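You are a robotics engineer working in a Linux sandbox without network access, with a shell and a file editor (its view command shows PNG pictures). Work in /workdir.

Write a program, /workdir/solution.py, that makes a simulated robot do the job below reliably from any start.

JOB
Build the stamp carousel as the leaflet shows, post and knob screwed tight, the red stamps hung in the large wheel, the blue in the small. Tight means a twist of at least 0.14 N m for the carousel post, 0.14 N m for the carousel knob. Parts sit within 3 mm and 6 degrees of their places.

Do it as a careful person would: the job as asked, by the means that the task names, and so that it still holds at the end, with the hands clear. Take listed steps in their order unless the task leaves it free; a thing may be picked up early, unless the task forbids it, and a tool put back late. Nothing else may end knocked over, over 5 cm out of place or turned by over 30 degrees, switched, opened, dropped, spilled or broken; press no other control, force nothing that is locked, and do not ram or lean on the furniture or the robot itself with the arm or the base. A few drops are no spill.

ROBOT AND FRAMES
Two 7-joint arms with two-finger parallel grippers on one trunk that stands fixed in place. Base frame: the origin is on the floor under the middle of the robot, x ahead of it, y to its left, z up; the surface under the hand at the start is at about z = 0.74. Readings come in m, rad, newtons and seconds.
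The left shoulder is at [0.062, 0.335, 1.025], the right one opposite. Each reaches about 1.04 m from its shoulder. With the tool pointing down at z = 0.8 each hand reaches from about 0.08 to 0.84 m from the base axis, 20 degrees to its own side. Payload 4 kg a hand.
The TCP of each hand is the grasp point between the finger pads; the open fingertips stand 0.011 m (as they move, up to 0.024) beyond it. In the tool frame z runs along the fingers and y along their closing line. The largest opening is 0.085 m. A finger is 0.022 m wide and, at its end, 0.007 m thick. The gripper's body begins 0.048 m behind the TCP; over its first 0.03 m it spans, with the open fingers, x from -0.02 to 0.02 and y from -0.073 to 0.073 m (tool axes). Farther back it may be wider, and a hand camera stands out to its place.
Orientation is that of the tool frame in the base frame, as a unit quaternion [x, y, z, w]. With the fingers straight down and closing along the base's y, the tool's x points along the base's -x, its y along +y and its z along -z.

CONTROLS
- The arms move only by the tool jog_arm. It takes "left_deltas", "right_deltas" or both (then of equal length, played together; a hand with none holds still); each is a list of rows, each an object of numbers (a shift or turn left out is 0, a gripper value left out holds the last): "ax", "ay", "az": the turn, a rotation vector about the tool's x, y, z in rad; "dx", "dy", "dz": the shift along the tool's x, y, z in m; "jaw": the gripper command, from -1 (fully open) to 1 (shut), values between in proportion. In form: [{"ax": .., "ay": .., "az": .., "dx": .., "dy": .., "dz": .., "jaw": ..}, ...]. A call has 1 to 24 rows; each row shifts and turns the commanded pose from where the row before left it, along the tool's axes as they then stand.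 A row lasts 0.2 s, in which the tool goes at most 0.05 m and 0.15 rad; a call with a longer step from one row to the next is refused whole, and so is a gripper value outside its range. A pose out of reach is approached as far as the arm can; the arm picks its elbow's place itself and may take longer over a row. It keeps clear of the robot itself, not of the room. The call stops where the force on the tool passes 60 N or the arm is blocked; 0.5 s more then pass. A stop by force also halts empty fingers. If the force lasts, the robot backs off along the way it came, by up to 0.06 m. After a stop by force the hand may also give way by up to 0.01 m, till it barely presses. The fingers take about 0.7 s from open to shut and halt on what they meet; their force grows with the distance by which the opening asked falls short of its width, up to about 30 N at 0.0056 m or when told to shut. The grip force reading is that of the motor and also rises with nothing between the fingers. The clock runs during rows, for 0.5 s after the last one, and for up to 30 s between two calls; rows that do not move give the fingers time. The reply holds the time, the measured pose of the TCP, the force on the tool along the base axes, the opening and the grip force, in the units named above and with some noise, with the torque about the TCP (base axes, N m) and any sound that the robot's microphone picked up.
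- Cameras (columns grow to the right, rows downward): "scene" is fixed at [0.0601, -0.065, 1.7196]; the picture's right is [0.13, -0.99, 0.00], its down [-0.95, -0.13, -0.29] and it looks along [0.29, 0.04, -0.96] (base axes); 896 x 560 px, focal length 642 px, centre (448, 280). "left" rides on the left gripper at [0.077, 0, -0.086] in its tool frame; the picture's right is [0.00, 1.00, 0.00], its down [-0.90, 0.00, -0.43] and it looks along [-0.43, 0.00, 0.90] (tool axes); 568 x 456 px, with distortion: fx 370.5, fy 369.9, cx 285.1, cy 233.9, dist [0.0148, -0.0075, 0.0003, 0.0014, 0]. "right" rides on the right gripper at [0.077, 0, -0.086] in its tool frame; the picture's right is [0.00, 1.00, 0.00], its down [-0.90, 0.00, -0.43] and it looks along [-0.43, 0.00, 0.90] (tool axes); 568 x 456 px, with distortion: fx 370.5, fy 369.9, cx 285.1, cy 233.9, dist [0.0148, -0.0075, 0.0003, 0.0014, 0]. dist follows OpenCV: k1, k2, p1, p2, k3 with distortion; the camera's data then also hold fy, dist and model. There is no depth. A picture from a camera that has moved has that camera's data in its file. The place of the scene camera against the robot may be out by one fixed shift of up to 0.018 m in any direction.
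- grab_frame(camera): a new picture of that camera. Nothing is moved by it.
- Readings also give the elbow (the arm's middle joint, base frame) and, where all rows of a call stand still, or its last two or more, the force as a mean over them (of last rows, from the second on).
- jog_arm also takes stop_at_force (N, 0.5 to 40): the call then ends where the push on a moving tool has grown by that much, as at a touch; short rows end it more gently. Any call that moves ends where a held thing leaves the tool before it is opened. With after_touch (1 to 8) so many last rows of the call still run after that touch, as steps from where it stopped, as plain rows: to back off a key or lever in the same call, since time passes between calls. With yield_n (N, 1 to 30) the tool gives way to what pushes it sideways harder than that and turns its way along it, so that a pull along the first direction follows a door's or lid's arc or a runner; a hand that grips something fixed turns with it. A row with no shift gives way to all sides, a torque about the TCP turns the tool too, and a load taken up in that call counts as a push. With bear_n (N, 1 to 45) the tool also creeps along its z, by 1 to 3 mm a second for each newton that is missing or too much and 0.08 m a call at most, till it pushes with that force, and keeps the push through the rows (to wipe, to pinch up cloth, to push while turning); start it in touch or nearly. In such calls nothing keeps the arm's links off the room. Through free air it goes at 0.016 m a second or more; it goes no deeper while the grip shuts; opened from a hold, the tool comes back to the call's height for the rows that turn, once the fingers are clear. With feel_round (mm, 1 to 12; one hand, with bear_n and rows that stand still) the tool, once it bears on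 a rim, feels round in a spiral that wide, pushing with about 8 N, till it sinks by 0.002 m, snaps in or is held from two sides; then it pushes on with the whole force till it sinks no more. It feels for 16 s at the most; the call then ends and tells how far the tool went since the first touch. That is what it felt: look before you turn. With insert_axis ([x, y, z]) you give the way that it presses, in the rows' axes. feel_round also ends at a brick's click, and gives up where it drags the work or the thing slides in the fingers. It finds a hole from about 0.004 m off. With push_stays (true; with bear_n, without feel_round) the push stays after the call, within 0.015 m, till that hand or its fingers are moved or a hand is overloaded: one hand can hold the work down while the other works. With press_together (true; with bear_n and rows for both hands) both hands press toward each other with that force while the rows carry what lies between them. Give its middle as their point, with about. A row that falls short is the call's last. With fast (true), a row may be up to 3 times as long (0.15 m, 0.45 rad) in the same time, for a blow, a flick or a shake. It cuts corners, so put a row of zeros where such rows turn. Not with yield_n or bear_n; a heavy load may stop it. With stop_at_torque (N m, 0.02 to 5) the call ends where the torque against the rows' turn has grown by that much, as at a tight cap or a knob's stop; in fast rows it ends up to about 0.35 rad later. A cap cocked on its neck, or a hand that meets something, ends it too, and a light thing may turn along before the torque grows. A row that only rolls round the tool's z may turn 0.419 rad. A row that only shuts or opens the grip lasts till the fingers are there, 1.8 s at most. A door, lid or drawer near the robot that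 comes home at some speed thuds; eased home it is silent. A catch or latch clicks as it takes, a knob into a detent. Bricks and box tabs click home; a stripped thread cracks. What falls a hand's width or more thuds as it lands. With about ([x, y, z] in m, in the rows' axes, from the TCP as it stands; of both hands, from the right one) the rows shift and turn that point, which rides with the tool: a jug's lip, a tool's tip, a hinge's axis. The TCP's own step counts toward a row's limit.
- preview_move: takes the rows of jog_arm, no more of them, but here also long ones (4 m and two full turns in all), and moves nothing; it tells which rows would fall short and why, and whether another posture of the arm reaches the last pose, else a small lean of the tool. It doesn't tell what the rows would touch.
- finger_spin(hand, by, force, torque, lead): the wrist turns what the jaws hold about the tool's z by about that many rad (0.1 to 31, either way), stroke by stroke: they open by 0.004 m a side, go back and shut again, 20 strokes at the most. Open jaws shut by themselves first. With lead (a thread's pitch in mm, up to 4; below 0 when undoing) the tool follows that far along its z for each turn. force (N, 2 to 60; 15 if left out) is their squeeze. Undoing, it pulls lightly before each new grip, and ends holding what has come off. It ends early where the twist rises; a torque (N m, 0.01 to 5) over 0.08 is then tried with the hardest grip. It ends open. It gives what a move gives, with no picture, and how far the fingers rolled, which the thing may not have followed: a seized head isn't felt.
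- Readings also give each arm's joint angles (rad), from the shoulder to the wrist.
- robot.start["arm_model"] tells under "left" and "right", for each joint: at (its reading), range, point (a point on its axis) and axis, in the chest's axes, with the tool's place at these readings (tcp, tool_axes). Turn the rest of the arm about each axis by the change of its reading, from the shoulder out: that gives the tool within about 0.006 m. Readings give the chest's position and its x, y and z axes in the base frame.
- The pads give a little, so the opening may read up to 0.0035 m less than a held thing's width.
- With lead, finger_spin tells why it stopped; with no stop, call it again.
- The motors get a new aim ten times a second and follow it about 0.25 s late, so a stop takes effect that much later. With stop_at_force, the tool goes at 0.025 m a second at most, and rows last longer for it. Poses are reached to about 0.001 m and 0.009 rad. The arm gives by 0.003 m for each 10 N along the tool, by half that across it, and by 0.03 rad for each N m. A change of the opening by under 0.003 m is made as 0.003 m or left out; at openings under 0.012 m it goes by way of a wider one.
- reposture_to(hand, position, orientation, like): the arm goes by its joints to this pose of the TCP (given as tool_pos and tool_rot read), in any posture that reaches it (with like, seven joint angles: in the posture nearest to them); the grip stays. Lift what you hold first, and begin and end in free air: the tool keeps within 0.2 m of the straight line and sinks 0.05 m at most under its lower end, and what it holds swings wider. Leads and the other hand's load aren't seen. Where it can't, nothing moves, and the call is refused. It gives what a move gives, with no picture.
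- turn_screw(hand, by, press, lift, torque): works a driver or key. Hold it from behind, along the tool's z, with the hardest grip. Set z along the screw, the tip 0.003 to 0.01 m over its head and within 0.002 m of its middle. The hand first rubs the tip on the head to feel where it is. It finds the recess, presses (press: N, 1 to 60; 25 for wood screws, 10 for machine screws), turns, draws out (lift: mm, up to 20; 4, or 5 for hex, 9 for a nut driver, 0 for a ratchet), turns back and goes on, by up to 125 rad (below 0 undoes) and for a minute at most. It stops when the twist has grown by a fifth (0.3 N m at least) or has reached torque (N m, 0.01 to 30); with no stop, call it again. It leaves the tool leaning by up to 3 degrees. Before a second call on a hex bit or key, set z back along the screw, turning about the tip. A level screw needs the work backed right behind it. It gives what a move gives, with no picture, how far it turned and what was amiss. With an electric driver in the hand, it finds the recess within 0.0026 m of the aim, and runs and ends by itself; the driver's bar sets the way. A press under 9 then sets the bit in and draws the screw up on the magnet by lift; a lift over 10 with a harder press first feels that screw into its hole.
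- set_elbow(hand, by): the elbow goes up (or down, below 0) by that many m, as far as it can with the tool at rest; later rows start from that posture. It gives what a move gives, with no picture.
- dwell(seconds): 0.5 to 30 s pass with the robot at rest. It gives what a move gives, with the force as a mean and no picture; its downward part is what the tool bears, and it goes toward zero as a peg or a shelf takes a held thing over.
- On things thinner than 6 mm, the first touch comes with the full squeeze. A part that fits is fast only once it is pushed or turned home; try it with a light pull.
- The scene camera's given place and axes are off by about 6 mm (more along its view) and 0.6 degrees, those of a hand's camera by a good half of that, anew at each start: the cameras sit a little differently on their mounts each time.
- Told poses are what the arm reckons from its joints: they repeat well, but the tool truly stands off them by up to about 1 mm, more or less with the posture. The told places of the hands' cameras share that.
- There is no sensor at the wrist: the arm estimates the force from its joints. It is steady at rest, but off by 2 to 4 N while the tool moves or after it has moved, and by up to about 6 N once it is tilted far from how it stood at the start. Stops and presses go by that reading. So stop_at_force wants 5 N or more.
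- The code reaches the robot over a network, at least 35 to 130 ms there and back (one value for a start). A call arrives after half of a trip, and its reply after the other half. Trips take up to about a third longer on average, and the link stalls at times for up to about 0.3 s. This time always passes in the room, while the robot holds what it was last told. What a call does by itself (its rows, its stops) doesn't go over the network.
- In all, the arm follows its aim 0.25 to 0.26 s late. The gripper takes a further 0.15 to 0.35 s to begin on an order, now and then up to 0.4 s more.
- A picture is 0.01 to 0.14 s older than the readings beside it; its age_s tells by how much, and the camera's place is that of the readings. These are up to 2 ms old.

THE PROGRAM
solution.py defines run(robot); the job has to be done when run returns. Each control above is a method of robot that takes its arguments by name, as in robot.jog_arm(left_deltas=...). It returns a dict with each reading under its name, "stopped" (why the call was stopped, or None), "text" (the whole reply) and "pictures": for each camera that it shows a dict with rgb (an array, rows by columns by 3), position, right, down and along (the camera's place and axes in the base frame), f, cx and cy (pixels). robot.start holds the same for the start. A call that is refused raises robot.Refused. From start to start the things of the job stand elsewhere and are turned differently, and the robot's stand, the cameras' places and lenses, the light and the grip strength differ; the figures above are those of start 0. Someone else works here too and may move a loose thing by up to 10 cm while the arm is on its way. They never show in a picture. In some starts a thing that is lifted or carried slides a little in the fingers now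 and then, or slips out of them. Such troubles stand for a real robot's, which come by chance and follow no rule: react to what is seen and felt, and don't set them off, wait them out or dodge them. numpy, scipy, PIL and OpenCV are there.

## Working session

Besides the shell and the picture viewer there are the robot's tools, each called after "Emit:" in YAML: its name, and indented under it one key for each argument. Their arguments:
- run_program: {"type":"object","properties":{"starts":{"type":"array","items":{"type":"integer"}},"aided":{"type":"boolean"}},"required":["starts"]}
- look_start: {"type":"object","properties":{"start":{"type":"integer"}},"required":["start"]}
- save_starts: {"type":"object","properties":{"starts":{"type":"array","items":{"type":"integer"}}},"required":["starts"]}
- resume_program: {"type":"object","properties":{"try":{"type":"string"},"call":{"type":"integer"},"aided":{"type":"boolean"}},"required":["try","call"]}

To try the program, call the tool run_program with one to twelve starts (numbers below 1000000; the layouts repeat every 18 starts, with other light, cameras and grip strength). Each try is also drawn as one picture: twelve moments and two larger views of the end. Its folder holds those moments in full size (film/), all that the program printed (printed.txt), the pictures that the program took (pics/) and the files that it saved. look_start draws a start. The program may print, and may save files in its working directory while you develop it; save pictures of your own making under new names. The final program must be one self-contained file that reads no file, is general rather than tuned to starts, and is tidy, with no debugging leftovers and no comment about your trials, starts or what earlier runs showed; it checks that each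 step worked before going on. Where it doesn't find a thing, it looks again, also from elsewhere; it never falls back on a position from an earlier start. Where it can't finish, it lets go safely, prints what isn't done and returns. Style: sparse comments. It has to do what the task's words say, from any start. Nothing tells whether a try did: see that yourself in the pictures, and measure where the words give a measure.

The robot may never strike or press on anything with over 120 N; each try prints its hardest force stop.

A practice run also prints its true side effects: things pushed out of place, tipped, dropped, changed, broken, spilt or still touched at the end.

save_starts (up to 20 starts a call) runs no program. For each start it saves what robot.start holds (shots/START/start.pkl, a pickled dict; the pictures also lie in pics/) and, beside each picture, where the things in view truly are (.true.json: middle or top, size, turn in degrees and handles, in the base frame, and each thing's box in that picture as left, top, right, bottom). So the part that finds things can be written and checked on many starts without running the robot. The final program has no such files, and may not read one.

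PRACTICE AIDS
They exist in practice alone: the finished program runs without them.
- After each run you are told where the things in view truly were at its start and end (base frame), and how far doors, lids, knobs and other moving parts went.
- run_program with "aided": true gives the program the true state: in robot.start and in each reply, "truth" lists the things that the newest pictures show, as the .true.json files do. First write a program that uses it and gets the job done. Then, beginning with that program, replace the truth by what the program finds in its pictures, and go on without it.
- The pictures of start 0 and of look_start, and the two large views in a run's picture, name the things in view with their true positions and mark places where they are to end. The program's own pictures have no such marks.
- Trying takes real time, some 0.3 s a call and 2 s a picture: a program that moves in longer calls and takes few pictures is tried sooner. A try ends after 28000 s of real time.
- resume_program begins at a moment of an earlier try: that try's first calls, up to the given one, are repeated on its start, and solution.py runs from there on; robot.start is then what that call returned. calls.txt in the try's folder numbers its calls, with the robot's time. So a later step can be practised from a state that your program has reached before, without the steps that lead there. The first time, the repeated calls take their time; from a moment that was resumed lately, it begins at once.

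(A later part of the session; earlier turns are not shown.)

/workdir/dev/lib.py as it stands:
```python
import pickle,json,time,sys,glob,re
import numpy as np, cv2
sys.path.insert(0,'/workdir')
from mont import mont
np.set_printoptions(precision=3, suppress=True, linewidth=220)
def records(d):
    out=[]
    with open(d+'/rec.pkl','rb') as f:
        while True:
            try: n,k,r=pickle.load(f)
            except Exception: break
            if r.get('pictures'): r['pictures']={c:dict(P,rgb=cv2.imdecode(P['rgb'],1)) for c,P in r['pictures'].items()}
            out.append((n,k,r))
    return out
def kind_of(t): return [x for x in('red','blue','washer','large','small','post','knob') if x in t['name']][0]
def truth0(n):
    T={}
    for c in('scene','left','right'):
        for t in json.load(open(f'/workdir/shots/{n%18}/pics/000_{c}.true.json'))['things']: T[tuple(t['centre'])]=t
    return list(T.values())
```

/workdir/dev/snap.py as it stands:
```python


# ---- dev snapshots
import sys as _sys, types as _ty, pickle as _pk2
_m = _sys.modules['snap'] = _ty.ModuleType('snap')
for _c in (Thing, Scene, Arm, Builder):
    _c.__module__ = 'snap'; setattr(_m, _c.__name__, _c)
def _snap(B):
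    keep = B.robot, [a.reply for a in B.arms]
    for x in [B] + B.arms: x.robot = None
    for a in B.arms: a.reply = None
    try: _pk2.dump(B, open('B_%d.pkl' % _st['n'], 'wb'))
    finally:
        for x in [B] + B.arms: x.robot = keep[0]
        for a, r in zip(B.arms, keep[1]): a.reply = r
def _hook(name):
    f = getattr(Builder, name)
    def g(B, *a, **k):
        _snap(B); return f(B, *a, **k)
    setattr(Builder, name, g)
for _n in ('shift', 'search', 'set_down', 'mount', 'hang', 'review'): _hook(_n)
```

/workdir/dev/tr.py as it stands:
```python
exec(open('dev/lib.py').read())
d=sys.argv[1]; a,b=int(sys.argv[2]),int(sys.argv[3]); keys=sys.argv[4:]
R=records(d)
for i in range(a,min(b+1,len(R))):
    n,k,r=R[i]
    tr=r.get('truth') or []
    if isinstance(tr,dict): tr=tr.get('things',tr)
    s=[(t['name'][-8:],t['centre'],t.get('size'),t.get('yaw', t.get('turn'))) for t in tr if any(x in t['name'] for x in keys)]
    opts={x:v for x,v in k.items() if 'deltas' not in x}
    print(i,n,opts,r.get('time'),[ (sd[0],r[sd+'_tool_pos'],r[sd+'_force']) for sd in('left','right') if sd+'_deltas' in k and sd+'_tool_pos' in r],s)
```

```bash
cd /workdir; L(){ grep -v '   try' runs/$1/log.txt | cut -c1-200 | grep -v -e '   slot' -e 'no way' -e '   track' | awk -v a=$2 -v b=$3 '$1>=a && $1<=b'; }; L 016_start11 296 370; python dev/tr.py runs/016_start11 312 340 washer | grep -v preview | cut -c1-260
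```

```text
 297  541    grip 0.0281 [-0.616  0.    21.503] [-0.296 -0.138  0.001] 0.73
 299  542    hold [ 0.015 -0.048 -0.   ] -0.0 [0.8  0.8  0.8  0.18 0.18 0.79 0.79 0.8 ] 0.6
 300  542 INJECT washer [ 0.428 -0.135  0.838 -3.665  0.   ]
 303  549 Trouble: the washer slipped out of the fingers.
 303  549 search 0 ['washer'] [ 0.427 -0.132  0.819]
 315  569 pick washer right [ 0.44  -0.12   0.776 -2.094  0.3  ] room 0.0058 4
 316  569    sight [-0.974 -0.048  0.   ] 0.78 0.85
 318  573    sight [ 0.008 -0.154  0.   ] 0.79 0.85
 319  575    grip 0.0
 320  577 Trouble: the washer was not gripped.
 321  580 search 0 ['washer'] [ 0.441 -0.117  0.751]
 323  585       short right [ 0.379 -0.085  1.    -0.487  0.   ] [ 1.162 -0.534  1.7  ] [1.3, 0.0, 1.1] 
 333  603 pick washer left [ 0.44  -0.118  0.776  1.047 -0.3  ] room 0.0075 8
 334  603    sight [0.983 1.518 0.   ] 0.71 0.81
 336  607    sight [0.162 0.036 0.   ] 0.78 0.7
 337  609    grip 0.0
 338  610 Trouble: the washer was not gripped.
 339  614 search 0 ['washer'] [ 0.443 -0.114  0.751]
 341  617       short left [ 0.374 -0.123  1.     0.136  0.   ] [-0.821 -1.935  3.4  ] [0.1, -0.5, 0.6] 
 348  621 Trouble: no hand can get at the washer.
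 349  628 search 0 [] None
 351  631       short left [0.424 0.261 1.06  1.4   0.   ] [-1.265  1.165 -1.7  ] [-0.1, -1.2, -0.1] 
 367  646 Trouble: no hand can get at the washer.
 368  654 search 0 [] None
312 jog_arm {} 559.0 [('r', [0.3937, -0.1927, 1.0002], [-1.8, -1.5, 0.4])] [('s washer', [0.473, 0.01, 0.831], [0.028, 0.028, 0.005], 7.0), ('s washer', [0.442, -0.116, 0.751], [0.028, 0.028, 0.005], 14.0)]
313 grab_frame {'camera': 'right'} None [] [('s washer', [0.473, 0.01, 0.831], [0.028, 0.028, 0.005], 7.0), ('s washer', [0.442, -0.116, 0.751], [0.028, 0.028, 0.005], 14.0)]
315 jog_arm {} 569.2 [('r', [0.4404, -0.1204, 0.8426], [-0.6, -0.9, 0.3])] [('s washer', [0.473, 0.01, 0.831], [0.028, 0.028, 0.005], 7.0), ('s washer', [0.442, -0.116, 0.751], [0.028, 0.028, 0.005], 14.0)]
316 grab_frame {'camera': 'right'} None [] [('s washer', [0.473, 0.01, 0.831], [0.028, 0.028, 0.005], 7.0), ('s washer', [0.442, -0.116, 0.751], [0.028, 0.028, 0.005], 14.0)]
317 jog_arm {'stop_at_force': 8} 573.4 [('r', [0.439, -0.12, 0.7766], [-2.5, -1.7, 1.8])] [('s washer', [0.473, 0.01, 0.831], [0.028, 0.028, 0.005], 7.0), ('s washer', [0.442, -0.116, 0.751], [0.028, 0.028, 0.005], 14.0)]
318 grab_frame {'camera': 'right'} None [] [('s washer', [0.473, 0.01, 0.831], [0.028, 0.028, 0.005], 7.0), ('s washer', [0.442, -0.116, 0.751], [0.028, 0.028, 0.005], 14.0)]
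319 jog_arm {} 574.9 [('r', [0.4415, -0.121, 0.7795], [0.4, -2.9, 5.9])] [('s washer', [0.473, 0.01, 0.831], [0.028, 0.028, 0.005], 7.0), ('s washer', [0.442, -0.114, 0.751], [0.028, 0.028, 0.005], 13.0)]
320 jog_arm {} 577.0 [('r', [0.4414, -0.1211, 0.7795], [-2.3, -1.1, 1.2])] [('s washer', [0.473, 0.01, 0.831], [0.028, 0.028, 0.005], 7.0), ('s washer', [0.442, -0.114, 0.751], [0.028, 0.028, 0.005], 13.0)]
321 jog_arm {'stop_at_force': 8} 580.2 [('r', [0.4395, -0.1204, 0.8373], [-2.4, -1.6, -0.8])] [('s washer', [0.473, 0.01, 0.831], [0.028, 0.028, 0.005], 7.0), ('s washer', [0.442, -0.114, 0.751], [0.028, 0.028, 0.005], 13.0)]
323 jog_arm {} 584.7 [('r', [0.3799, -0.0851, 1.0017], [1.3, 0.0, 1.1])] [('s washer', [0.473, 0.01, 0.831], [0.028, 0.028, 0.005], 7.0), ('s washer', [0.442, -0.114, 0.751], [0.028, 0.028, 0.005], 13.0)]
324 grab_frame {'camera': 'right'} None [] [('s washer', [0.473, 0.01, 0.831], [0.028, 0.028, 0.005], 7.0), ('s washer', [0.442, -0.114, 0.751], [0.028, 0.028, 0.005], 13.0)]
326 jog_arm {} 586.7 [('r', [0.4718, -0.0548, 1.0192], [-1.2, -1.7, -0.1])] [('s washer', [0.473, 0.01, 0.831], [0.028, 0.028, 0.005], 7.0), ('s washer', [0.442, -0.114, 0.751], [0.028, 0.028, 0.005], 13.0)]
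327 grab_frame {'camera': 'right'} None [] [('s washer', [0.473, 0.01, 0.831], [0.028, 0.028, 0.005], 7.0), ('s washer', [0.442, -0.114, 0.751], [0.028, 0.028, 0.005], 13.0)]
329 jog_arm {} 588.9 [('r', [0.4055, -0.1781, 0.9999], [-1.9, -1.9, 0.4])] [('s washer', [0.473, 0.01, 0.831], [0.028, 0.028, 0.005], 7.0), ('s washer', [0.442, -0.114, 0.751], [0.028, 0.028, 0.005], 13.0)]
330 grab_frame {'camera': 'right'} None [] [('s washer', [0.473, 0.01, 0.831], [0.028, 0.028, 0.005], 7.0), ('s washer', [0.442, -0.114, 0.751], [0.028, 0.028, 0.005], 13.0)]
331 jog_arm {} 597.7 [('r', [0.3793, -0.4999, 1.0806], [0.4, -0.5, 1.3])] [('s washer', [0.473, 0.01, 0.831], [0.028, 0.028, 0.005], 7.0), ('s washer', [0.442, -0.114, 0.751], [0.028, 0.028, 0.005], 13.0)]
333 jog_arm {} 602.9 [('l', [0.4397, -0.1176, 0.8414], [-1.3, -1.2, 2.0])] [('s washer', [0.473, 0.01, 0.831], [0.028, 0.028, 0.005], 7.0), ('s washer', [0.442, -0.114, 0.751], [0.028, 0.028, 0.005], 13.0)]
334 grab_frame {'camera': 'left'} None [] [('s washer', [0.473, 0.01, 0.831], [0.028, 0.028, 0.005], 7.0), ('s washer', [0.442, -0.114, 0.751], [0.028, 0.028, 0.005], 13.0)]
335 jog_arm {'stop_at_force': 8} 607.1 [('l', [0.4412, -0.1164, 0.7756], [-0.4, -1.2, 0.4])] [('s washer', [0.473, 0.01, 0.831], [0.028, 0.028, 0.005], 7.0), ('s washer', [0.442, -0.114, 0.751], [0.028, 0.028, 0.005], 13.0)]
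336 grab_frame {'camera': 'left'} None [] [('s washer', [0.473, 0.01, 0.831], [0.028, 0.028, 0.005], 7.0), ('s washer', [0.442, -0.114, 0.751], [0.028, 0.028, 0.005], 13.0)]
337 jog_arm {} 608.9 [('l', [0.4411, -0.118, 0.7798], [-1.2, -0.9, 0.5])] [('s washer', [0.473, 0.01, 0.831], [0.028, 0.028, 0.005], 7.0), ('s washer', [0.452, -0.119, 0.751], [0.028, 0.028, 0.005], -15.0)]
338 jog_arm {} 610.3 [('l', [0.441, -0.1179, 0.7797], [-0.5, -0.2, 0.3])] [('s washer', [0.473, 0.01, 0.831], [0.028, 0.028, 0.005], 7.0), ('s washer', [0.452, -0.119, 0.751], [0.028, 0.028, 0.005], -15.0)]
339 jog_arm {'stop_at_force': 8} 613.5 [('l', [0.4412, -0.118, 0.84], [-1.1, -1.4, -0.2])] [('s washer', [0.473, 0.01, 0.831], [0.028, 0.028, 0.005], 7.0), ('s washer', [0.452, -0.119, 0.751], [0.028, 0.028, 0.005], -15.0)]
```

```bash
cd /workdir && L(){ grep -v '   try' runs/$1/log.txt | cut -c1-200 | grep -v -e '   slot' -e 'no way' -e '   track' | awk -v a=$2 -v b=$3 '$1>=a && $1<=b'; }; L 016_start3 585 660;  L 016_start3 778 840; python dev/tr.py runs/016_start3 600 611 small | grep -v preview | cut -c1-260
```

```text
 585  948       short right [ 0.501 -0.195  0.846 -1.047  0.   ] [-0.979  0.817  1.6  ] [1.0, 1.0, -1.4] 
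 585  948 INJECT small [ 0.523 -0.07   0.9   -1.115  0.001]
 586  952       | heard: thud
 588  956 Trouble: the small wheel slipped out of the fingers.
 588  956 search 0 ['small'] [ 0.524 -0.072  0.888]
 606  970 inspected small [ 0.526 -0.071  0.764] [0.001 0.267 0.964] 15.469561166656023 0.9155684496142786
 608  975 pick small right [ 0.526 -0.077  0.783 -1.574  0.6  ] room 0.0048 14
 609  975    sight [-0.181 -0.638  0.   ] 0.82 0.39
 610  979       short right [ 0.526 -0.078  0.783 -1.574  0.6  ] [ 0.532 -0.551 10.969] [0.8, 1.6, 0.4] stopped in row 15 (right hand): the force on the tool changed by as much as
 610  979 Trouble: the fingers met something on the way down.
 611  982 search 0 ['small'] [ 0.526 -0.071  0.767]
 629  998 inspected small [ 0.526 -0.071  0.764] [0.003 0.267 0.964] 15.483307306563566 0.919821559071609
 631 1002 pick small right [ 0.526 -0.07   0.784 -1.583  0.   ] room 0.0034 14
 632 1002    sight [-0.051  0.328  0.   ] 0.85 0.63
 633 1006       short right [ 0.526 -0.07   0.784 -1.583  0.   ] [-0.63   0.283  8.515] [-0.5, 0.9, 2.1] stopped in row 15 (right hand): the force on the tool changed by as much as
 633 1006 Trouble: the fingers met something on the way down.
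 634 1009 search 0 ['small'] [ 0.526 -0.07   0.767]
 652 1024 inspected small [ 0.526 -0.071  0.764] [0.003 0.268 0.963] 15.541216672479122 0.9184737099989643
 654 1029 pick small right [ 0.526 -0.073  0.784 -1.581  0.2  ] room 0.003 14
 655 1029    sight [-0.263 -0.145  0.   ] 0.86 0.71
 656 1033       short right [ 0.526 -0.073  0.784 -1.581  0.2  ] [ 0.312 -0.11  10.459] [-1.0, 1.3, -0.1] stopped in row 14 (right hand): the force on the tool changed by as much as
 656 1033 Trouble: the fingers met something on the way down.
 657 1036 search 0 ['small'] [ 0.526 -0.071  0.767]
 778 1207       short left [ 0.527 -0.072  0.784  1.564 -0.2  ] [ 0.795 -1.087 11.199] [0.6, 0.2, 3.0] stopped in row 14 (left hand): the force on the tool changed by as much as 
 778 1207 Trouble: the fingers met something on the way down.
 779 1210 search 0 ['small'] [ 0.527 -0.07   0.767]
 797 1228 inspected small [ 0.529 -0.071  0.76 ] [-0.04   0.227  0.973] 13.308177289753877 0.594946836907148
 799 1237 pick small left [ 0.528 -0.068  0.79   1.571  0.   ] room 0.009 51
 800 1237    sight [-1.367  2.499  0.   ] 0.64 0.74
 802 1241    sight [0.017 1.266 0.   ] 0.56 0.47
 804 1243    grip 0.0299 [ 1.271 -0.    33.942] [-0.46   0.132 -0.003] 0.52
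 806 1245    hold [ 3.858  0.052 -4.042] -0.043 [0.55 0.63 0.61 0.33 0.17 0.76 0.67 0.76] 0.46
 806 1245 Trouble: the small wheel sits askew in the fingers.
 807 1245    hold [ 0.03   0.003 -0.   ] -0.0 [0.76 0.76 0.76 0.29 0.19 0.76 0.76 0.76] 0.46
 811 1259       short left [ 0.465  0.277  0.809  2.094 -0.267] [-0.719 -1.059 -2.002] [0.8, -1.5, 1.4] 
 812 1259    hold [0.038 0.014 0.   ] -0.0 [0.77 0.77 0.77 0.17 0.15 0.77 0.77 0.77] 0.46
 814 1263 set down small left [ 0.465  0.276  0.779  2.096 -0.266] [0.463 0.279 0.75 ] 0.06100523976181504
 817 1265    sight [-0.078  0.217  0.   ] 0.8 0.82
 817 1265 search 0 [] [ 0.527 -0.069  0.767]
 831 1281 pick small left [0.463 0.279 0.78  1.047 0.   ] room 0.03 23
 832 1281    sight [0.233 0.152 0.   ] 0.84 0.89
 834 1285    sight [0.238 0.118 0.   ] 0.74 0.52
 836 1287    grip 0.0299 [-0.133  0.    32.   ] [-0.211  0.367  0.   ] 0.72
 838 1288    hold [-0.016 -0.04   0.   ] 0.0 [0.7  0.75 0.75 0.36 0.33 0.75 0.75 0.7 ] 0.45
600 grab_frame {'camera': 'right'} None [] [('ll wheel', [0.526, -0.068, 0.774], [0.105, 0.105, 0.022], 2.0)]
602 jog_arm {} 968.4 [('r', [0.5486, -0.0262, 0.8992], [0.2, 0.2, 0.4])] [('ll wheel', [0.526, -0.068, 0.774], [0.105, 0.105, 0.022], 2.0)]
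603 grab_frame {'camera': 'right'} None [] [('ll wheel', [0.526, -0.068, 0.774], [0.105, 0.105, 0.022], 2.0)]
605 jog_arm {} 970.4 [('r', [0.5012, -0.1143, 0.8797], [0.6, 0.0, 1.2])] [('ll wheel', [0.526, -0.068, 0.774], [0.105, 0.105, 0.022], 2.0)]
606 grab_frame {'camera': 'right'} None [] [('ll wheel', [0.526, -0.068, 0.774], [0.105, 0.105, 0.022], 2.0)]
608 jog_arm {} 975.0 [('r', [0.5255, -0.0778, 0.8427], [1.1, 0.6, -1.8])] [('ll wheel', [0.526, -0.068, 0.774], [0.105, 0.105, 0.022], 2.0)]
609 grab_frame {'camera': 'right'} None [] [('ll wheel', [0.526, -0.068, 0.774], [0.105, 0.105, 0.022], 2.0)]
610 jog_arm {'stop_at_force': 8} 979.0 [('r', [0.5263, -0.0785, 0.7938], [0.8, 1.6, 0.4])] [('ll wheel', [0.526, -0.068, 0.774], [0.105, 0.105, 0.022], 2.0)]
611 jog_arm {'stop_at_force': 8} 982.2 [('r', [0.5257, -0.0784, 0.8532], [-1.3, 0.8, -2.1])] [('ll wheel', [0.526, -0.068, 0.774], [0.105, 0.105, 0.022], 2.0)]
```

```bash
cd /workdir && ls && cat build.sh && wc -l src/*.py && ls runs | tail -30
```

```text
__pycache__
build.sh
crop.py
dev
mont.py
pics
runs
shots
solution.py
src
start0
t1.py
t2.py
t3.py
t4.py
view
#!/bin/bash
cd /workdir
if [ "$1" = final ]; then cat src/*.py | grep -v '#DEV' > solution.py; else cat src/*.py dev/snap.py "$@" dev/rec.py > solution.py; fi
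python -m py_compile solution.py && wc -l solution.py
  192 src/1_shapes.py
  250 src/2_vision.py
  176 src/3_arm.py
  159 src/4_scene.py
  439 src/5_job.py
  340 src/6_build.py
 1556 total
010_start7
011_start3
012_start13
012_start2
012_start7
012_start9
013_start18
013_start25
013_start5
013_start9
014_start1
014_start12
014_start17
014_start25
014_start3
014_start4
014_start6
014_start8
015_start1
015_start10
015_start11
015_start14
015_start15
015_start16
015_start17
015_start43
016_start11
016_start14
016_start15
016_start3
```

```bash
cd /workdir && cat src/1_shapes.py src/2_vision.py
```

```text
"""Builds the stamp carousel: washer, large wheel, red stamps, post, washer, small wheel, blue stamps, knob.

The parts are found by fitting their outlines to the hand cameras' pictures, which also
calibrates the cameras. A pose of a hand is (x, y, z, yaw, tilt); its fingers always close level.
"""
import contextlib
import copy
import functools
import itertools

import cv2
import numpy as np
from scipy.ndimage import gaussian_filter1d
from scipy.spatial.transform import Rotation

log = lambda *a: None #DEV
MM = 0.001
UP = np.array([0.0, 0.0, 1.0])
TABLE = 0.74
MAT_HALF, MAT_THICKNESS, MAT_FROM_BASE = np.array([0.15, 0.30]), 0.009, np.array([-0.02, 0.0, 0.0])
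LEAFLET_WIDTH, LEAFLET_TOP, LEAFLET_LEAN = 0.42, 0.28, np.radians(26)
PEG_HEIGHT = 0.008
PITCH = 1.25  # of the threads, in mm a turn


def stamp_shape(tint, foot):
    return [(tint, [(11, 44), (11, 56), (7, 62)]), ('plain', [(4.5, 17), (4.5, 44)]),
            ('plain', [(foot - 1, 0), (foot, 2.5), (foot, 13), (4.5, 17)])]


# Convex pieces of revolution: a tint and a profile of (radius, height) in mm. The first is the one looked for.
SHAPES = {
    'red': stamp_shape('red', 14),
    'blue': stamp_shape('blue', 12),
    'washer': [('brass', [(14, 0), (14, 5)])],
    'knob': [('dark', [(10, 16), (15, 19), (15, 29), (9, 33)]), ('brass', [(8, 0), (8, 16)])],
    'post': [('brass', [(12.5, 50), (12.5, 65)]), ('steel', [(8, 0), (8, 50)]), ('steel', [(8, 65), (8, 76)]),
             ('steel', [(5, 76), (5, 103), (4, 114)])],
    'large': [('light', [(75, 0), (75, 6.5)]), ('steel', [(15, 5), (15, 22)])],
    'small': [('light', [(53, 0), (53, 6.5)]), ('steel', [(15, 5), (15, 22)])],
    'base': [('dark', [(55, 0), (55, 10), (9, 26)]), ('steel', [(9, 26), (9, 80)]),
             ('steel', [(5, 80), (5, 108), (4, 120)])],
    'peg': [('plain', [(10, 0), (10, 8)]), ('plain', [(4, 8), (4, 20)])],
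    'cup': [('plain', [(16, 0), (16, 14)])],
    'mat': [],
}
PARTS = {'large': 1, 'small': 1, 'red': 6, 'blue': 4, 'washer': 2, 'post': 1, 'knob': 1}
NAMES = {'large': 'large wheel', 'small': 'small wheel', 'red': 'red stamp', 'blue': 'blue stamp', 'washer': 'washer',
         'post': 'post', 'knob': 'knob'}
WHEELS = {'large': (75, 60, 6), 'small': (53, 38, 4)}  # radius and slot circle in mm, number of slots
LYING = {'red': (93, 75, 60), 'blue': (91, 75, 60), 'knob': (71, 95, 118, 150, 180), 'post': (85,)}  # degrees of tilt
# How each material differs from its surroundings, in the logarithms of red, green and blue.
TINTS = {'red': (1, -1, 0), 'blue': (-1, 0, 1), 'brass': (0.5, 0.5, -1), 'mat': (-1, 0, 1),
         'light': (0.3, 0.3, 0.4), 'dark': (-0.4, -0.35, -0.25), 'rim': (0, 0, 0), 'plain': (0, 0, 0), 'steel': (0, 0, 0)}
TRUST = {'plain': 0.6, 'steel': 0.15}
VIVID = {'red': 0.3, 'blue': 0.35}  # the least tint of these paints


def turn(vector):
    return Rotation.from_rotvec(vector).as_matrix()


def spin(angle):
    return turn(angle * UP)


def heading(angle):
    return np.array([np.cos(angle), np.sin(angle), 0.0])


def bearing(v):
    return np.arctan2(v[1], v[0])


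def unit(v):
    return v / (np.linalg.norm(v, axis=-1, keepdims=True) + 1e-12)


def wrap(angle, period=2 * np.pi):
    return (angle + period / 2) % period - period / 2


def apart(a, b):
    return np.hypot(a[0] - b[0], a[1] - b[1])


def arc(radius, z, angles):
    """Points in metres and outward normals, side by side."""
    c, s, one = np.cos(angles), np.sin(angles), np.ones(len(angles))
    return np.c_[radius * MM * c, radius * MM * s, z * MM * one, c, s, 0 * one]


def circle(count):
    return np.arange(count) * 2 * np.pi / count


def wheel_edges(radius, pitch, slots):
    side = np.linspace(pitch + 2, radius - 6, 3)
    sector = np.vstack([arc(radius, 6.5, np.linspace(10 / radius, 2 * np.pi / slots - 10 / radius, 16)),
                        arc(5.5, 5, np.linspace(np.pi / 2, 3 * np.pi / 2, 7)) * [1, 1, 1, -1, -1, 1] + [pitch * MM, 0, 0, 0, 0, 0],
                        [(x * MM, k * 5.5 * MM, 5 * MM, 0, -k, 0) for x in side for k in (-1, 1)]])
    rim = np.vstack([(sector.reshape(-1, 3) @ spin(a).T).reshape(-1, 6) for a in circle(slots)])
    return [('rim', rim), ('dark', arc(5.5, 22, circle(16)))]


def mat_edges():
    x, y = MAT_HALF
    return [('mat', np.array([(k * x, v, 0, k, 0, 0) for k in (-1, 1) for v in np.arange(0.01 - y, y, 0.01)]
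                             + [(u, k * y, 0, 0, k, 0) for k in (-1, 1) for u in np.arange(0.01 - x, x, 0.01)]))]


EDGES = {'mat': mat_edges(), **{kind: wheel_edges(*size) for kind, size in WHEELS.items()}}
HULLS = {kind: [np.vstack([arc(r, z, circle(int(32 + r)))[:, :3] for r, z in profile]) for _, profile in pieces]
         for kind, pieces in SHAPES.items()}
CYLINDERS = {kind: MM * np.array([(max(p)[0], p[0][1], p[-1][1]) for _, p in pieces]).reshape(-1, 3)
             for kind, pieces in SHAPES.items()}
MARKS = {kind: MM * np.mean([z for r, z in pieces[0][1] if r == max(pieces[0][1])[0]]) if pieces else 0.0
         for kind, pieces in SHAPES.items()}


class Thing:
    """A part or fixture; its origin is the middle of its underside."""
    riders = ()  # things that are fitted along with it, in its frame

    def __init__(self, kind, o, R=None):
        self.kind, self.o, self.R = kind, np.array(o, float), np.eye(3) if R is None else R
        self.loose = kind in PARTS

    def place(self, points):
        return points @ self.R.T + self.o

    def at(self, height):
        return self.o + height * self.axis

    @property
    def axis(self):
        return self.R[:, 2]

    @property
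    def tilt(self):
        return np.arccos(np.clip(self.R[2, 2], -1, 1))

    @property
    def yaw(self):
        return bearing(self.R[:, 0])

    @property
    def mark(self):
        return self.at(MARKS[self.kind])

    @property
    def points(self):
        return self.place(np.vstack(HULLS[self.kind]))

    @property
    def bottom(self):
        return self.points[:, 2].min()

    @property
    def top(self):
        return self.points[:, 2].max()

    @property
    def radius(self):
        return CYLINDERS[self.kind][:, 0].max()

    def seen_from(self, p, R):
        return Thing(self.kind, (self.o - p) @ R, R.T @ self.R)

    def shift(self, twist, pivot):
        R = turn(twist[3:])
        self.o, self.R = pivot + R @ (self.o - pivot) + twist[:3], R @ self.R


def solids(things):
    """The things as cylinders: origins, axes, and (radius, bottom, top)."""
    counts = [len(CYLINDERS[t.kind]) for t in things]
    return (np.repeat(np.reshape([t.o for t in things], (-1, 3)), counts, 0),
            np.repeat(np.reshape([t.axis for t in things], (-1, 3)), counts, 0),
            np.vstack([np.zeros((0, 3))] + [CYLINDERS[t.kind] for t in things]))


def tip_depth(opening):
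    return MM * (np.sqrt(57.1 ** 2 - (opening / 2 / MM - 5.6) ** 2) - 32.8)


def finger_boxes(opening):
    """(x0, x1, y0, y1, z0, z1) in the tool frame, in metres."""
    h, t = opening / 2 / MM, tip_depth(opening) / MM
    half = np.array([(-11, 11, h, h + 7, t - 38, t), (-11, 11, h, h + 14, t - 38, t - 7),
                     (-19, 19, h - 2, h + 32, t - 58, t - 36), (-20, 20, 0, max(h + 35, 69), -70, t - 56)])
    return MM * np.vstack([half, half * [1, 1, -1, -1, 1, 1]])


# ---------------------------------------------------------------- pictures

class View:
    """A hand camera's picture. Its pose comes from the tool's, which is told more exactly, and from the calibrated mount."""

    def __init__(self, picture, arm):
        self.rgb = picture['rgb']
        self.arm, self.tool, self.opening = arm, (arm.p, arm.R), arm.opening
        self.f = np.array([picture['f'], picture.get('fy', picture['f'])])
        self.centre = np.array([picture['cx'], picture['cy']]) - 0.5
        self.dist = np.array(picture.get('dist', np.zeros(5)), float)
        self.nudge = np.zeros(6)
        self.update()

    def update(self):
        twist, (p, R), (place, axes) = self.arm.eye + self.nudge, self.tool, self.arm.mount
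        self.C, self.R = p + R @ (place + twist[:3] @ axes), turn(twist[3:]).T @ axes @ R.T
        covered = np.zeros(self.rgb.shape[:2], np.uint8)
        for box in finger_boxes(self.opening):
            corners = np.array(list(itertools.product(*box.reshape(3, 2)))) @ R.T + p
            cv2.fillConvexPoly(covered, cv2.convexHull(self.project(corners).astype(np.int32)), 1)
        covered[[0, -1]] = covered[:, [0, -1]] = 1
        self.clear = cv2.dilate(covered, np.ones((11, 11))) == 0

    def project(self, points):
        c = (points - self.C) @ self.R.T
        x, y = (c[..., :2] / np.maximum(c[..., 2:], 0.01)).T
        k1, k2, p1, p2, k3 = self.dist
        r = np.minimum(x * x + y * y, 2.0)
        gain = 1 + r * (k1 + r * (k2 + r * k3))
        bent = [x * gain + 2 * p1 * x * y + p2 * (r + 2 * x * x), y * gain + p1 * (r + 2 * y * y) + 2 * p2 * x * y]
        return np.stack(bent, -1) * self.f + self.centre

    def sees(self, points):
        u, v = np.clip(self.project(points), 0, np.array(self.clear.shape[::-1]) - 1).astype(int).T
        return self.clear[v, u] & ((points - self.C) @ self.R[2] > 0.03)

    def plan(self, tint, z, corner, size, cell):
        """One tint as seen on the level plane z, rows along x and columns along y, and where it is seen."""
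        K = np.array([[self.f[0], 0, self.centre[0]], [0, self.f[1], self.centre[1]], [0, 0, 1]])
        H = K @ self.R @ np.c_[[0, cell, 0], [cell, 0, 0], np.r_[corner, z] - self.C]
        shape = tuple(int(s / cell) for s in size[::-1])
        layers = np.dstack([np.log(self.rgb + np.float32(12)) @ np.float32(TINTS[tint]), self.clear.astype(np.float32)])
        flat = cv2.warpPerspective(layers, H, shape, flags=cv2.INTER_LINEAR | cv2.WARP_INVERSE_MAP, borderMode=cv2.BORDER_REPLICATE)
        ahead = H[2, 0] * np.arange(shape[0]) + H[2, 1] * np.arange(shape[1])[:, None] + H[2, 2] > 0.03
        return flat[..., 0], (flat[..., 1] > 0.99) & ahead


def outline(view, thing):
    """Yields stretches of the outline: points, their outward normals in the picture, tint, piece."""
    for piece, hull in enumerate(HULLS[thing.kind]):
        if piece == 0 and thing.kind in WHEELS:
            continue
        points = thing.place(hull)
        uv = view.project(points)
        order = cv2.convexHull(uv.astype(np.float32), returnPoints=False)[:, 0]
        order = np.r_[order, order[0]]
        steps = np.diff(uv[order], axis=0)
        run = np.r_[0, np.cumsum(np.hypot(*steps.T))]
        marks = np.linspace(0, run[-1], int(np.clip(run[-1] / 3, 8, 120)), endpoint=False)
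        side = np.minimum(np.searchsorted(run, marks, 'right'), len(steps)) - 1
        yield (np.stack([np.interp(marks, run, c) for c in points[order].T], 1), unit(steps[side, ::-1] * [1, -1]),
               SHAPES[thing.kind][piece][0], piece)
    for piece, (tint, edge) in enumerate(EDGES.get(thing.kind, [])):
        points, normals = thing.place(edge[:, :3]), edge[:, 3:] @ thing.R.T
        far = (tint == 'dark') | ((unit(view.C - points) * normals).sum(1) < 0.03)
        points, normals = points[far], normals[far]
        along = view.project(points + 1e-4 * np.cross(thing.axis, normals)) - view.project(points)
        yield points, unit(along[:, ::-1] * [-1, 1]), tint, piece


def hidden(points, camera, origins, axes, sizes, margin):
    """For each point and cylinder, whether the cylinder stands between the point and the camera."""
    start, way = points[:, None] - origins, (camera - points)[:, None]
    height, climb = (start * axes).sum(2), (way * axes).sum(2) + 1e-12
    start, way = start - height[..., None] * axes, way - climb[..., None] * axes
    ends = (sizes[:, 1] - margin / 2 - height) / climb, (sizes[:, 2] + margin / 2 - height) / climb
    near, far = np.maximum(np.minimum(*ends), 0), np.minimum(np.maximum(*ends), 1)
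    closest = np.clip(-(start * way).sum(2) / ((way * way).sum(2) + 1e-12), near, far)
    return (near < far) & (np.linalg.norm(start + closest[..., None] * way, axis=2) < sizes[:, 0] + margin)


def find_edges(view, uv, normals, tints, reach):
    """Searches along the normals; gives each edge's offset in pixels and its strength from 0 to 1."""
    steps = np.arange(-reach - 4, reach + 4.01, 0.5)
    profile = 0.0
    for side in (-1, 0, 1):
        grid = ((uv + side * normals[:, ::-1] * [1, -1])[:, None] + steps[:, None] * normals[:, None]).astype(np.float32)
        profile = profile + cv2.remap(view.rgb, grid, None, cv2.INTER_LINEAR, borderMode=cv2.BORDER_REPLICATE) / 3
    fall = -gaussian_filter1d(np.log(profile + 12), 2, axis=1, order=1)
    score = np.where(tints.any(1)[:, None], (fall * tints[:, None]).sum(2), 0.6 * np.linalg.norm(fall, axis=2))
    rows = np.arange(len(uv))
    best = np.argmax(score * np.exp(-0.5 * (steps / reach) ** 2) * (abs(steps) <= reach), 1)
    slope = gaussian_filter1d(profile, 2, axis=1, order=1)
    slope = (slope * unit(slope[rows, best])[:, None]).sum(2)
    window = np.clip(best[:, None] + np.arange(-3, 4), 1, len(steps) - 2)
    peak = window[rows, np.argmax(slope[rows[:, None], window], 1)]
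    a, b, c = (slope[rows, peak + k] for k in (-1, 0, 1))
    offset = steps[peak] + 0.25 * np.clip((a - c) / np.minimum(a - 2 * b + c, -1e-6), -1, 1)
    return offset, np.clip((score[rows, best] - 0.008) / 0.02, 0, 1) * (b >= a) * (b >= c)


class Match:
    """The edges found within reach (mm) of a thing's outline in one view."""

    def __init__(self, view, thing, others, reach):
        self.view, self.thing, self.shown = view, thing, 0.0
        if thing.kind != 'mat' and not 0.03 < (thing.mark - view.C) @ view.R[2] < 0.6:
            return
        stretches = list(outline(view, thing))
        points, normals = (np.vstack([s[k] for s in stretches]) for k in (0, 1))
        counts = [len(s[0]) for s in stretches]
        piece = np.repeat([s[3] for s in stretches], counts)
        keep = view.sees(points) & (np.linalg.norm(points - view.C, axis=1) < 0.6)
        if keep.sum() < 8:
            return
        own = hidden(points, view.C, *solids([thing]), 0.7 * MM) & (piece[:, None] != np.arange(len(SHAPES[thing.kind])))
        keep &= ~(own[:, 1:] if thing.kind in WHEELS else own).any(1)
        keep[keep] = ~hidden(points[keep], view.C, *solids(others), 2 * MM).any(1)
        if keep.sum() < 8:
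            return
        self.shown = keep[piece == 0].mean()
        self.points, self.normals, self.piece = points[keep], normals[keep], piece[keep]
        self.trust = np.repeat([TRUST.get(s[2], 1.0) for s in stretches], counts)[keep]
        tints = np.repeat([TINTS[s[2]] for s in stretches], counts, 0)[keep]
        self.reach = max(2, round(reach * MM * view.f[0] / np.linalg.norm(self.points - view.C, axis=1).mean()))
        self.offset, self.strength = find_edges(view, view.project(self.points), self.normals, tints, self.reach)

    def gradient(self, pivot):
        """How the outline moves along its normals, in pixels, for a twist of the thing about the pivot."""
        c = (self.points - self.view.C) @ self.view.R.T
        n = self.normals * self.view.f
        g = (np.c_[n, -(n * c[:, :2]).sum(1) / c[:, 2]] / c[:, 2:]) @ self.view.R
        return np.c_[g, np.cross(self.points - pivot, g)]


def match(thing, views, others, reach):
    group = [thing] + [Thing(t.kind, thing.place(t.o)) for t in thing.riders]
    matches = (Match(view, t, [o for o in others + group if o is not t], reach) for t in group for view in views)
    return [m for m in matches if m.shown > 0]


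def support(matches):
    """The share of the outline that lies on edges."""
    hits = sum(m.trust @ (m.strength * np.exp(-(m.offset / m.reach) ** 2)) for m in matches)
    return hits / (sum(m.trust.sum() for m in matches) + 10)


def solve(J, matches, so_far):
    """A robust step for unknowns of unit prior spread."""
    offset = np.concatenate([m.offset for m in matches])
    weight = np.concatenate([m.strength * m.trust for m in matches])
    reach = np.concatenate([np.full(len(m.offset), m.reach) for m in matches])
    step = np.zeros(len(so_far))
    for share in (1, 0.65, 0.45, 0.3):
        w = weight / (1 + ((offset - J @ step) / (share * reach)) ** 2) ** 2
        step = np.linalg.solve((J.T * w) @ J + np.eye(len(step)), J.T @ (w * offset) - so_far)
    return step


def slack(xy=0.0, z=0.0, tilt=0.0, yaw=0.0):
    return np.diag([xy, xy, z, tilt, tilt, yaw])


TIPPED = slack(xy=0.005, z=0.003, tilt=0.15, yaw=0.15)


def standing(kind):
    return slack(xy=0.005, yaw=0.1 * (kind in EDGES))


def fit(thing, views, others, freedom, reaches, pivot=None):
    """A copy of the thing moved onto the edges, with its support and the share of it that is in view."""
    thing, so_far = copy.copy(thing), np.zeros(freedom.shape[1])
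    pivot = thing.mark if pivot is None else pivot
    for reach in reaches:
        matches = match(thing, views, others, reach)
        if matches:
            step = solve(np.vstack([m.gradient(pivot) for m in matches]) @ freedom, matches, so_far)
            so_far += step
            thing.shift(freedom @ step, pivot)
    matches = match(thing, views, others, 1.2)
    thing.support, thing.shown = support(matches), sum(m.shown for m in matches if m.thing is thing)
    return thing


def refit(thing, views, others, shifts=()):
    """Like fit, for a part that rests as before; it also tries from the given shifts and, for a wheel, turned."""
    turns = np.arange(-4, 4) * np.pi / 4 / WHEELS[thing.kind][2] if thing.kind in WHEELS else [0]
    freedom = slack(xy=0.002, yaw=0.08 * (thing.kind in WHEELS or thing.tilt > 0.25))
    best = fit(thing, views, others, freedom, (3, 2, 1.2))
    for shift in (np.zeros(2), *shifts):
        if best.support > 0.62 and (shift.any() or thing.kind not in WHEELS):
            break
        for angle in turns:
            start = copy.copy(thing)
            start.shift(np.r_[shift[:2], 0, 0, 0, angle], thing.mark)
            seen = fit(start, views, others, freedom, (5, 3, 1.2))
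            best = seen if seen.support > best.support + 0.015 else best
    return best


def nearest_views(views, point, count):
    return sorted(views, key=lambda v: np.linalg.norm(v.C - point) + (not v.sees(point[None])[0]))[:count]


def calibrate(arm, views, things, reaches):
    """Adjusts the arm's camera and the things' places together."""
    spread = np.r_[np.repeat([0.004, 0.008], 3), np.tile(np.repeat([0.0003, 0.0006], 3), len(views)),
                   np.concatenate([np.diag(standing(t.kind)) for t in things])]
    first = 6 + 6 * len(views)
    so_far = np.r_[arm.eye, np.concatenate([v.nudge for v in views]), np.zeros(6 * len(things))] / (spread + 1e-12)
    for reach in reaches:
        rows, matches = [], []
        for i, thing in enumerate(things):
            for m in match(thing, views, [t for t in things if t is not thing], reach):
                J, k = np.zeros((len(m.points), len(spread))), 6 + 6 * views.index(m.view)
                J[:, first + 6 * i:first + 6 * i + 6] = m.gradient(thing.o)
                J[:, :6] = J[:, k:k + 6] = -(m.gradient(m.view.C).reshape(-1, 3) @ m.view.R.T).reshape(-1, 6)
                rows.append(J * spread)
                matches.append(m)
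        step = solve(np.vstack(rows), matches, so_far)
        so_far += step
        step = step * spread
        arm.eye = arm.eye + step[:6]
        for view, nudge in zip(views, step[6:first].reshape(-1, 6)):
            view.nudge += nudge
            view.update()
        for thing, twist in zip(things, step[first:].reshape(-1, 6)):
            thing.shift(twist, thing.o)


def round_spots(view, kind, ground):
    """Discs of the kind's tint and size in the picture: (score, point)."""
    tint, radius, z = SHAPES[kind][0][0], CYLINDERS[kind][0, 0], ground + MARKS[kind]
    cell, corner = max(radius / 18, 0.0016), view.C[:2] - 0.42
    flat, seen = view.plan(tint, z, corner, (0.84, 0.84), cell)
    gx, gy = np.gradient(cv2.GaussianBlur(flat, None, 1.4))
    gain = seen / np.sqrt(gx ** 2 + gy ** 2 + np.float32(0.04) ** 2)
    n = int(radius / cell) + 4
    x, y = np.mgrid[-n:n + 1, -n:n + 1]
    r = np.hypot(x, y) + 1e-6
    ring = np.exp(-0.5 * (r - radius / cell - 0.4) ** 2)
    ring /= ring.sum()
    score = -cv2.filter2D(gx * gain, -1, ring * x / r) - cv2.filter2D(gy * gain, -1, ring * y / r)
    score *= cv2.GaussianBlur(flat, None, 2) > VIVID.get(tint, -np.inf)
    peaks = np.argwhere((score > 0.3) & (score == cv2.dilate(score, np.ones((n, n)))))
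    return [(score[i, j], np.r_[corner + cell * np.array([i, j]), z]) for i, j in peaks]
```

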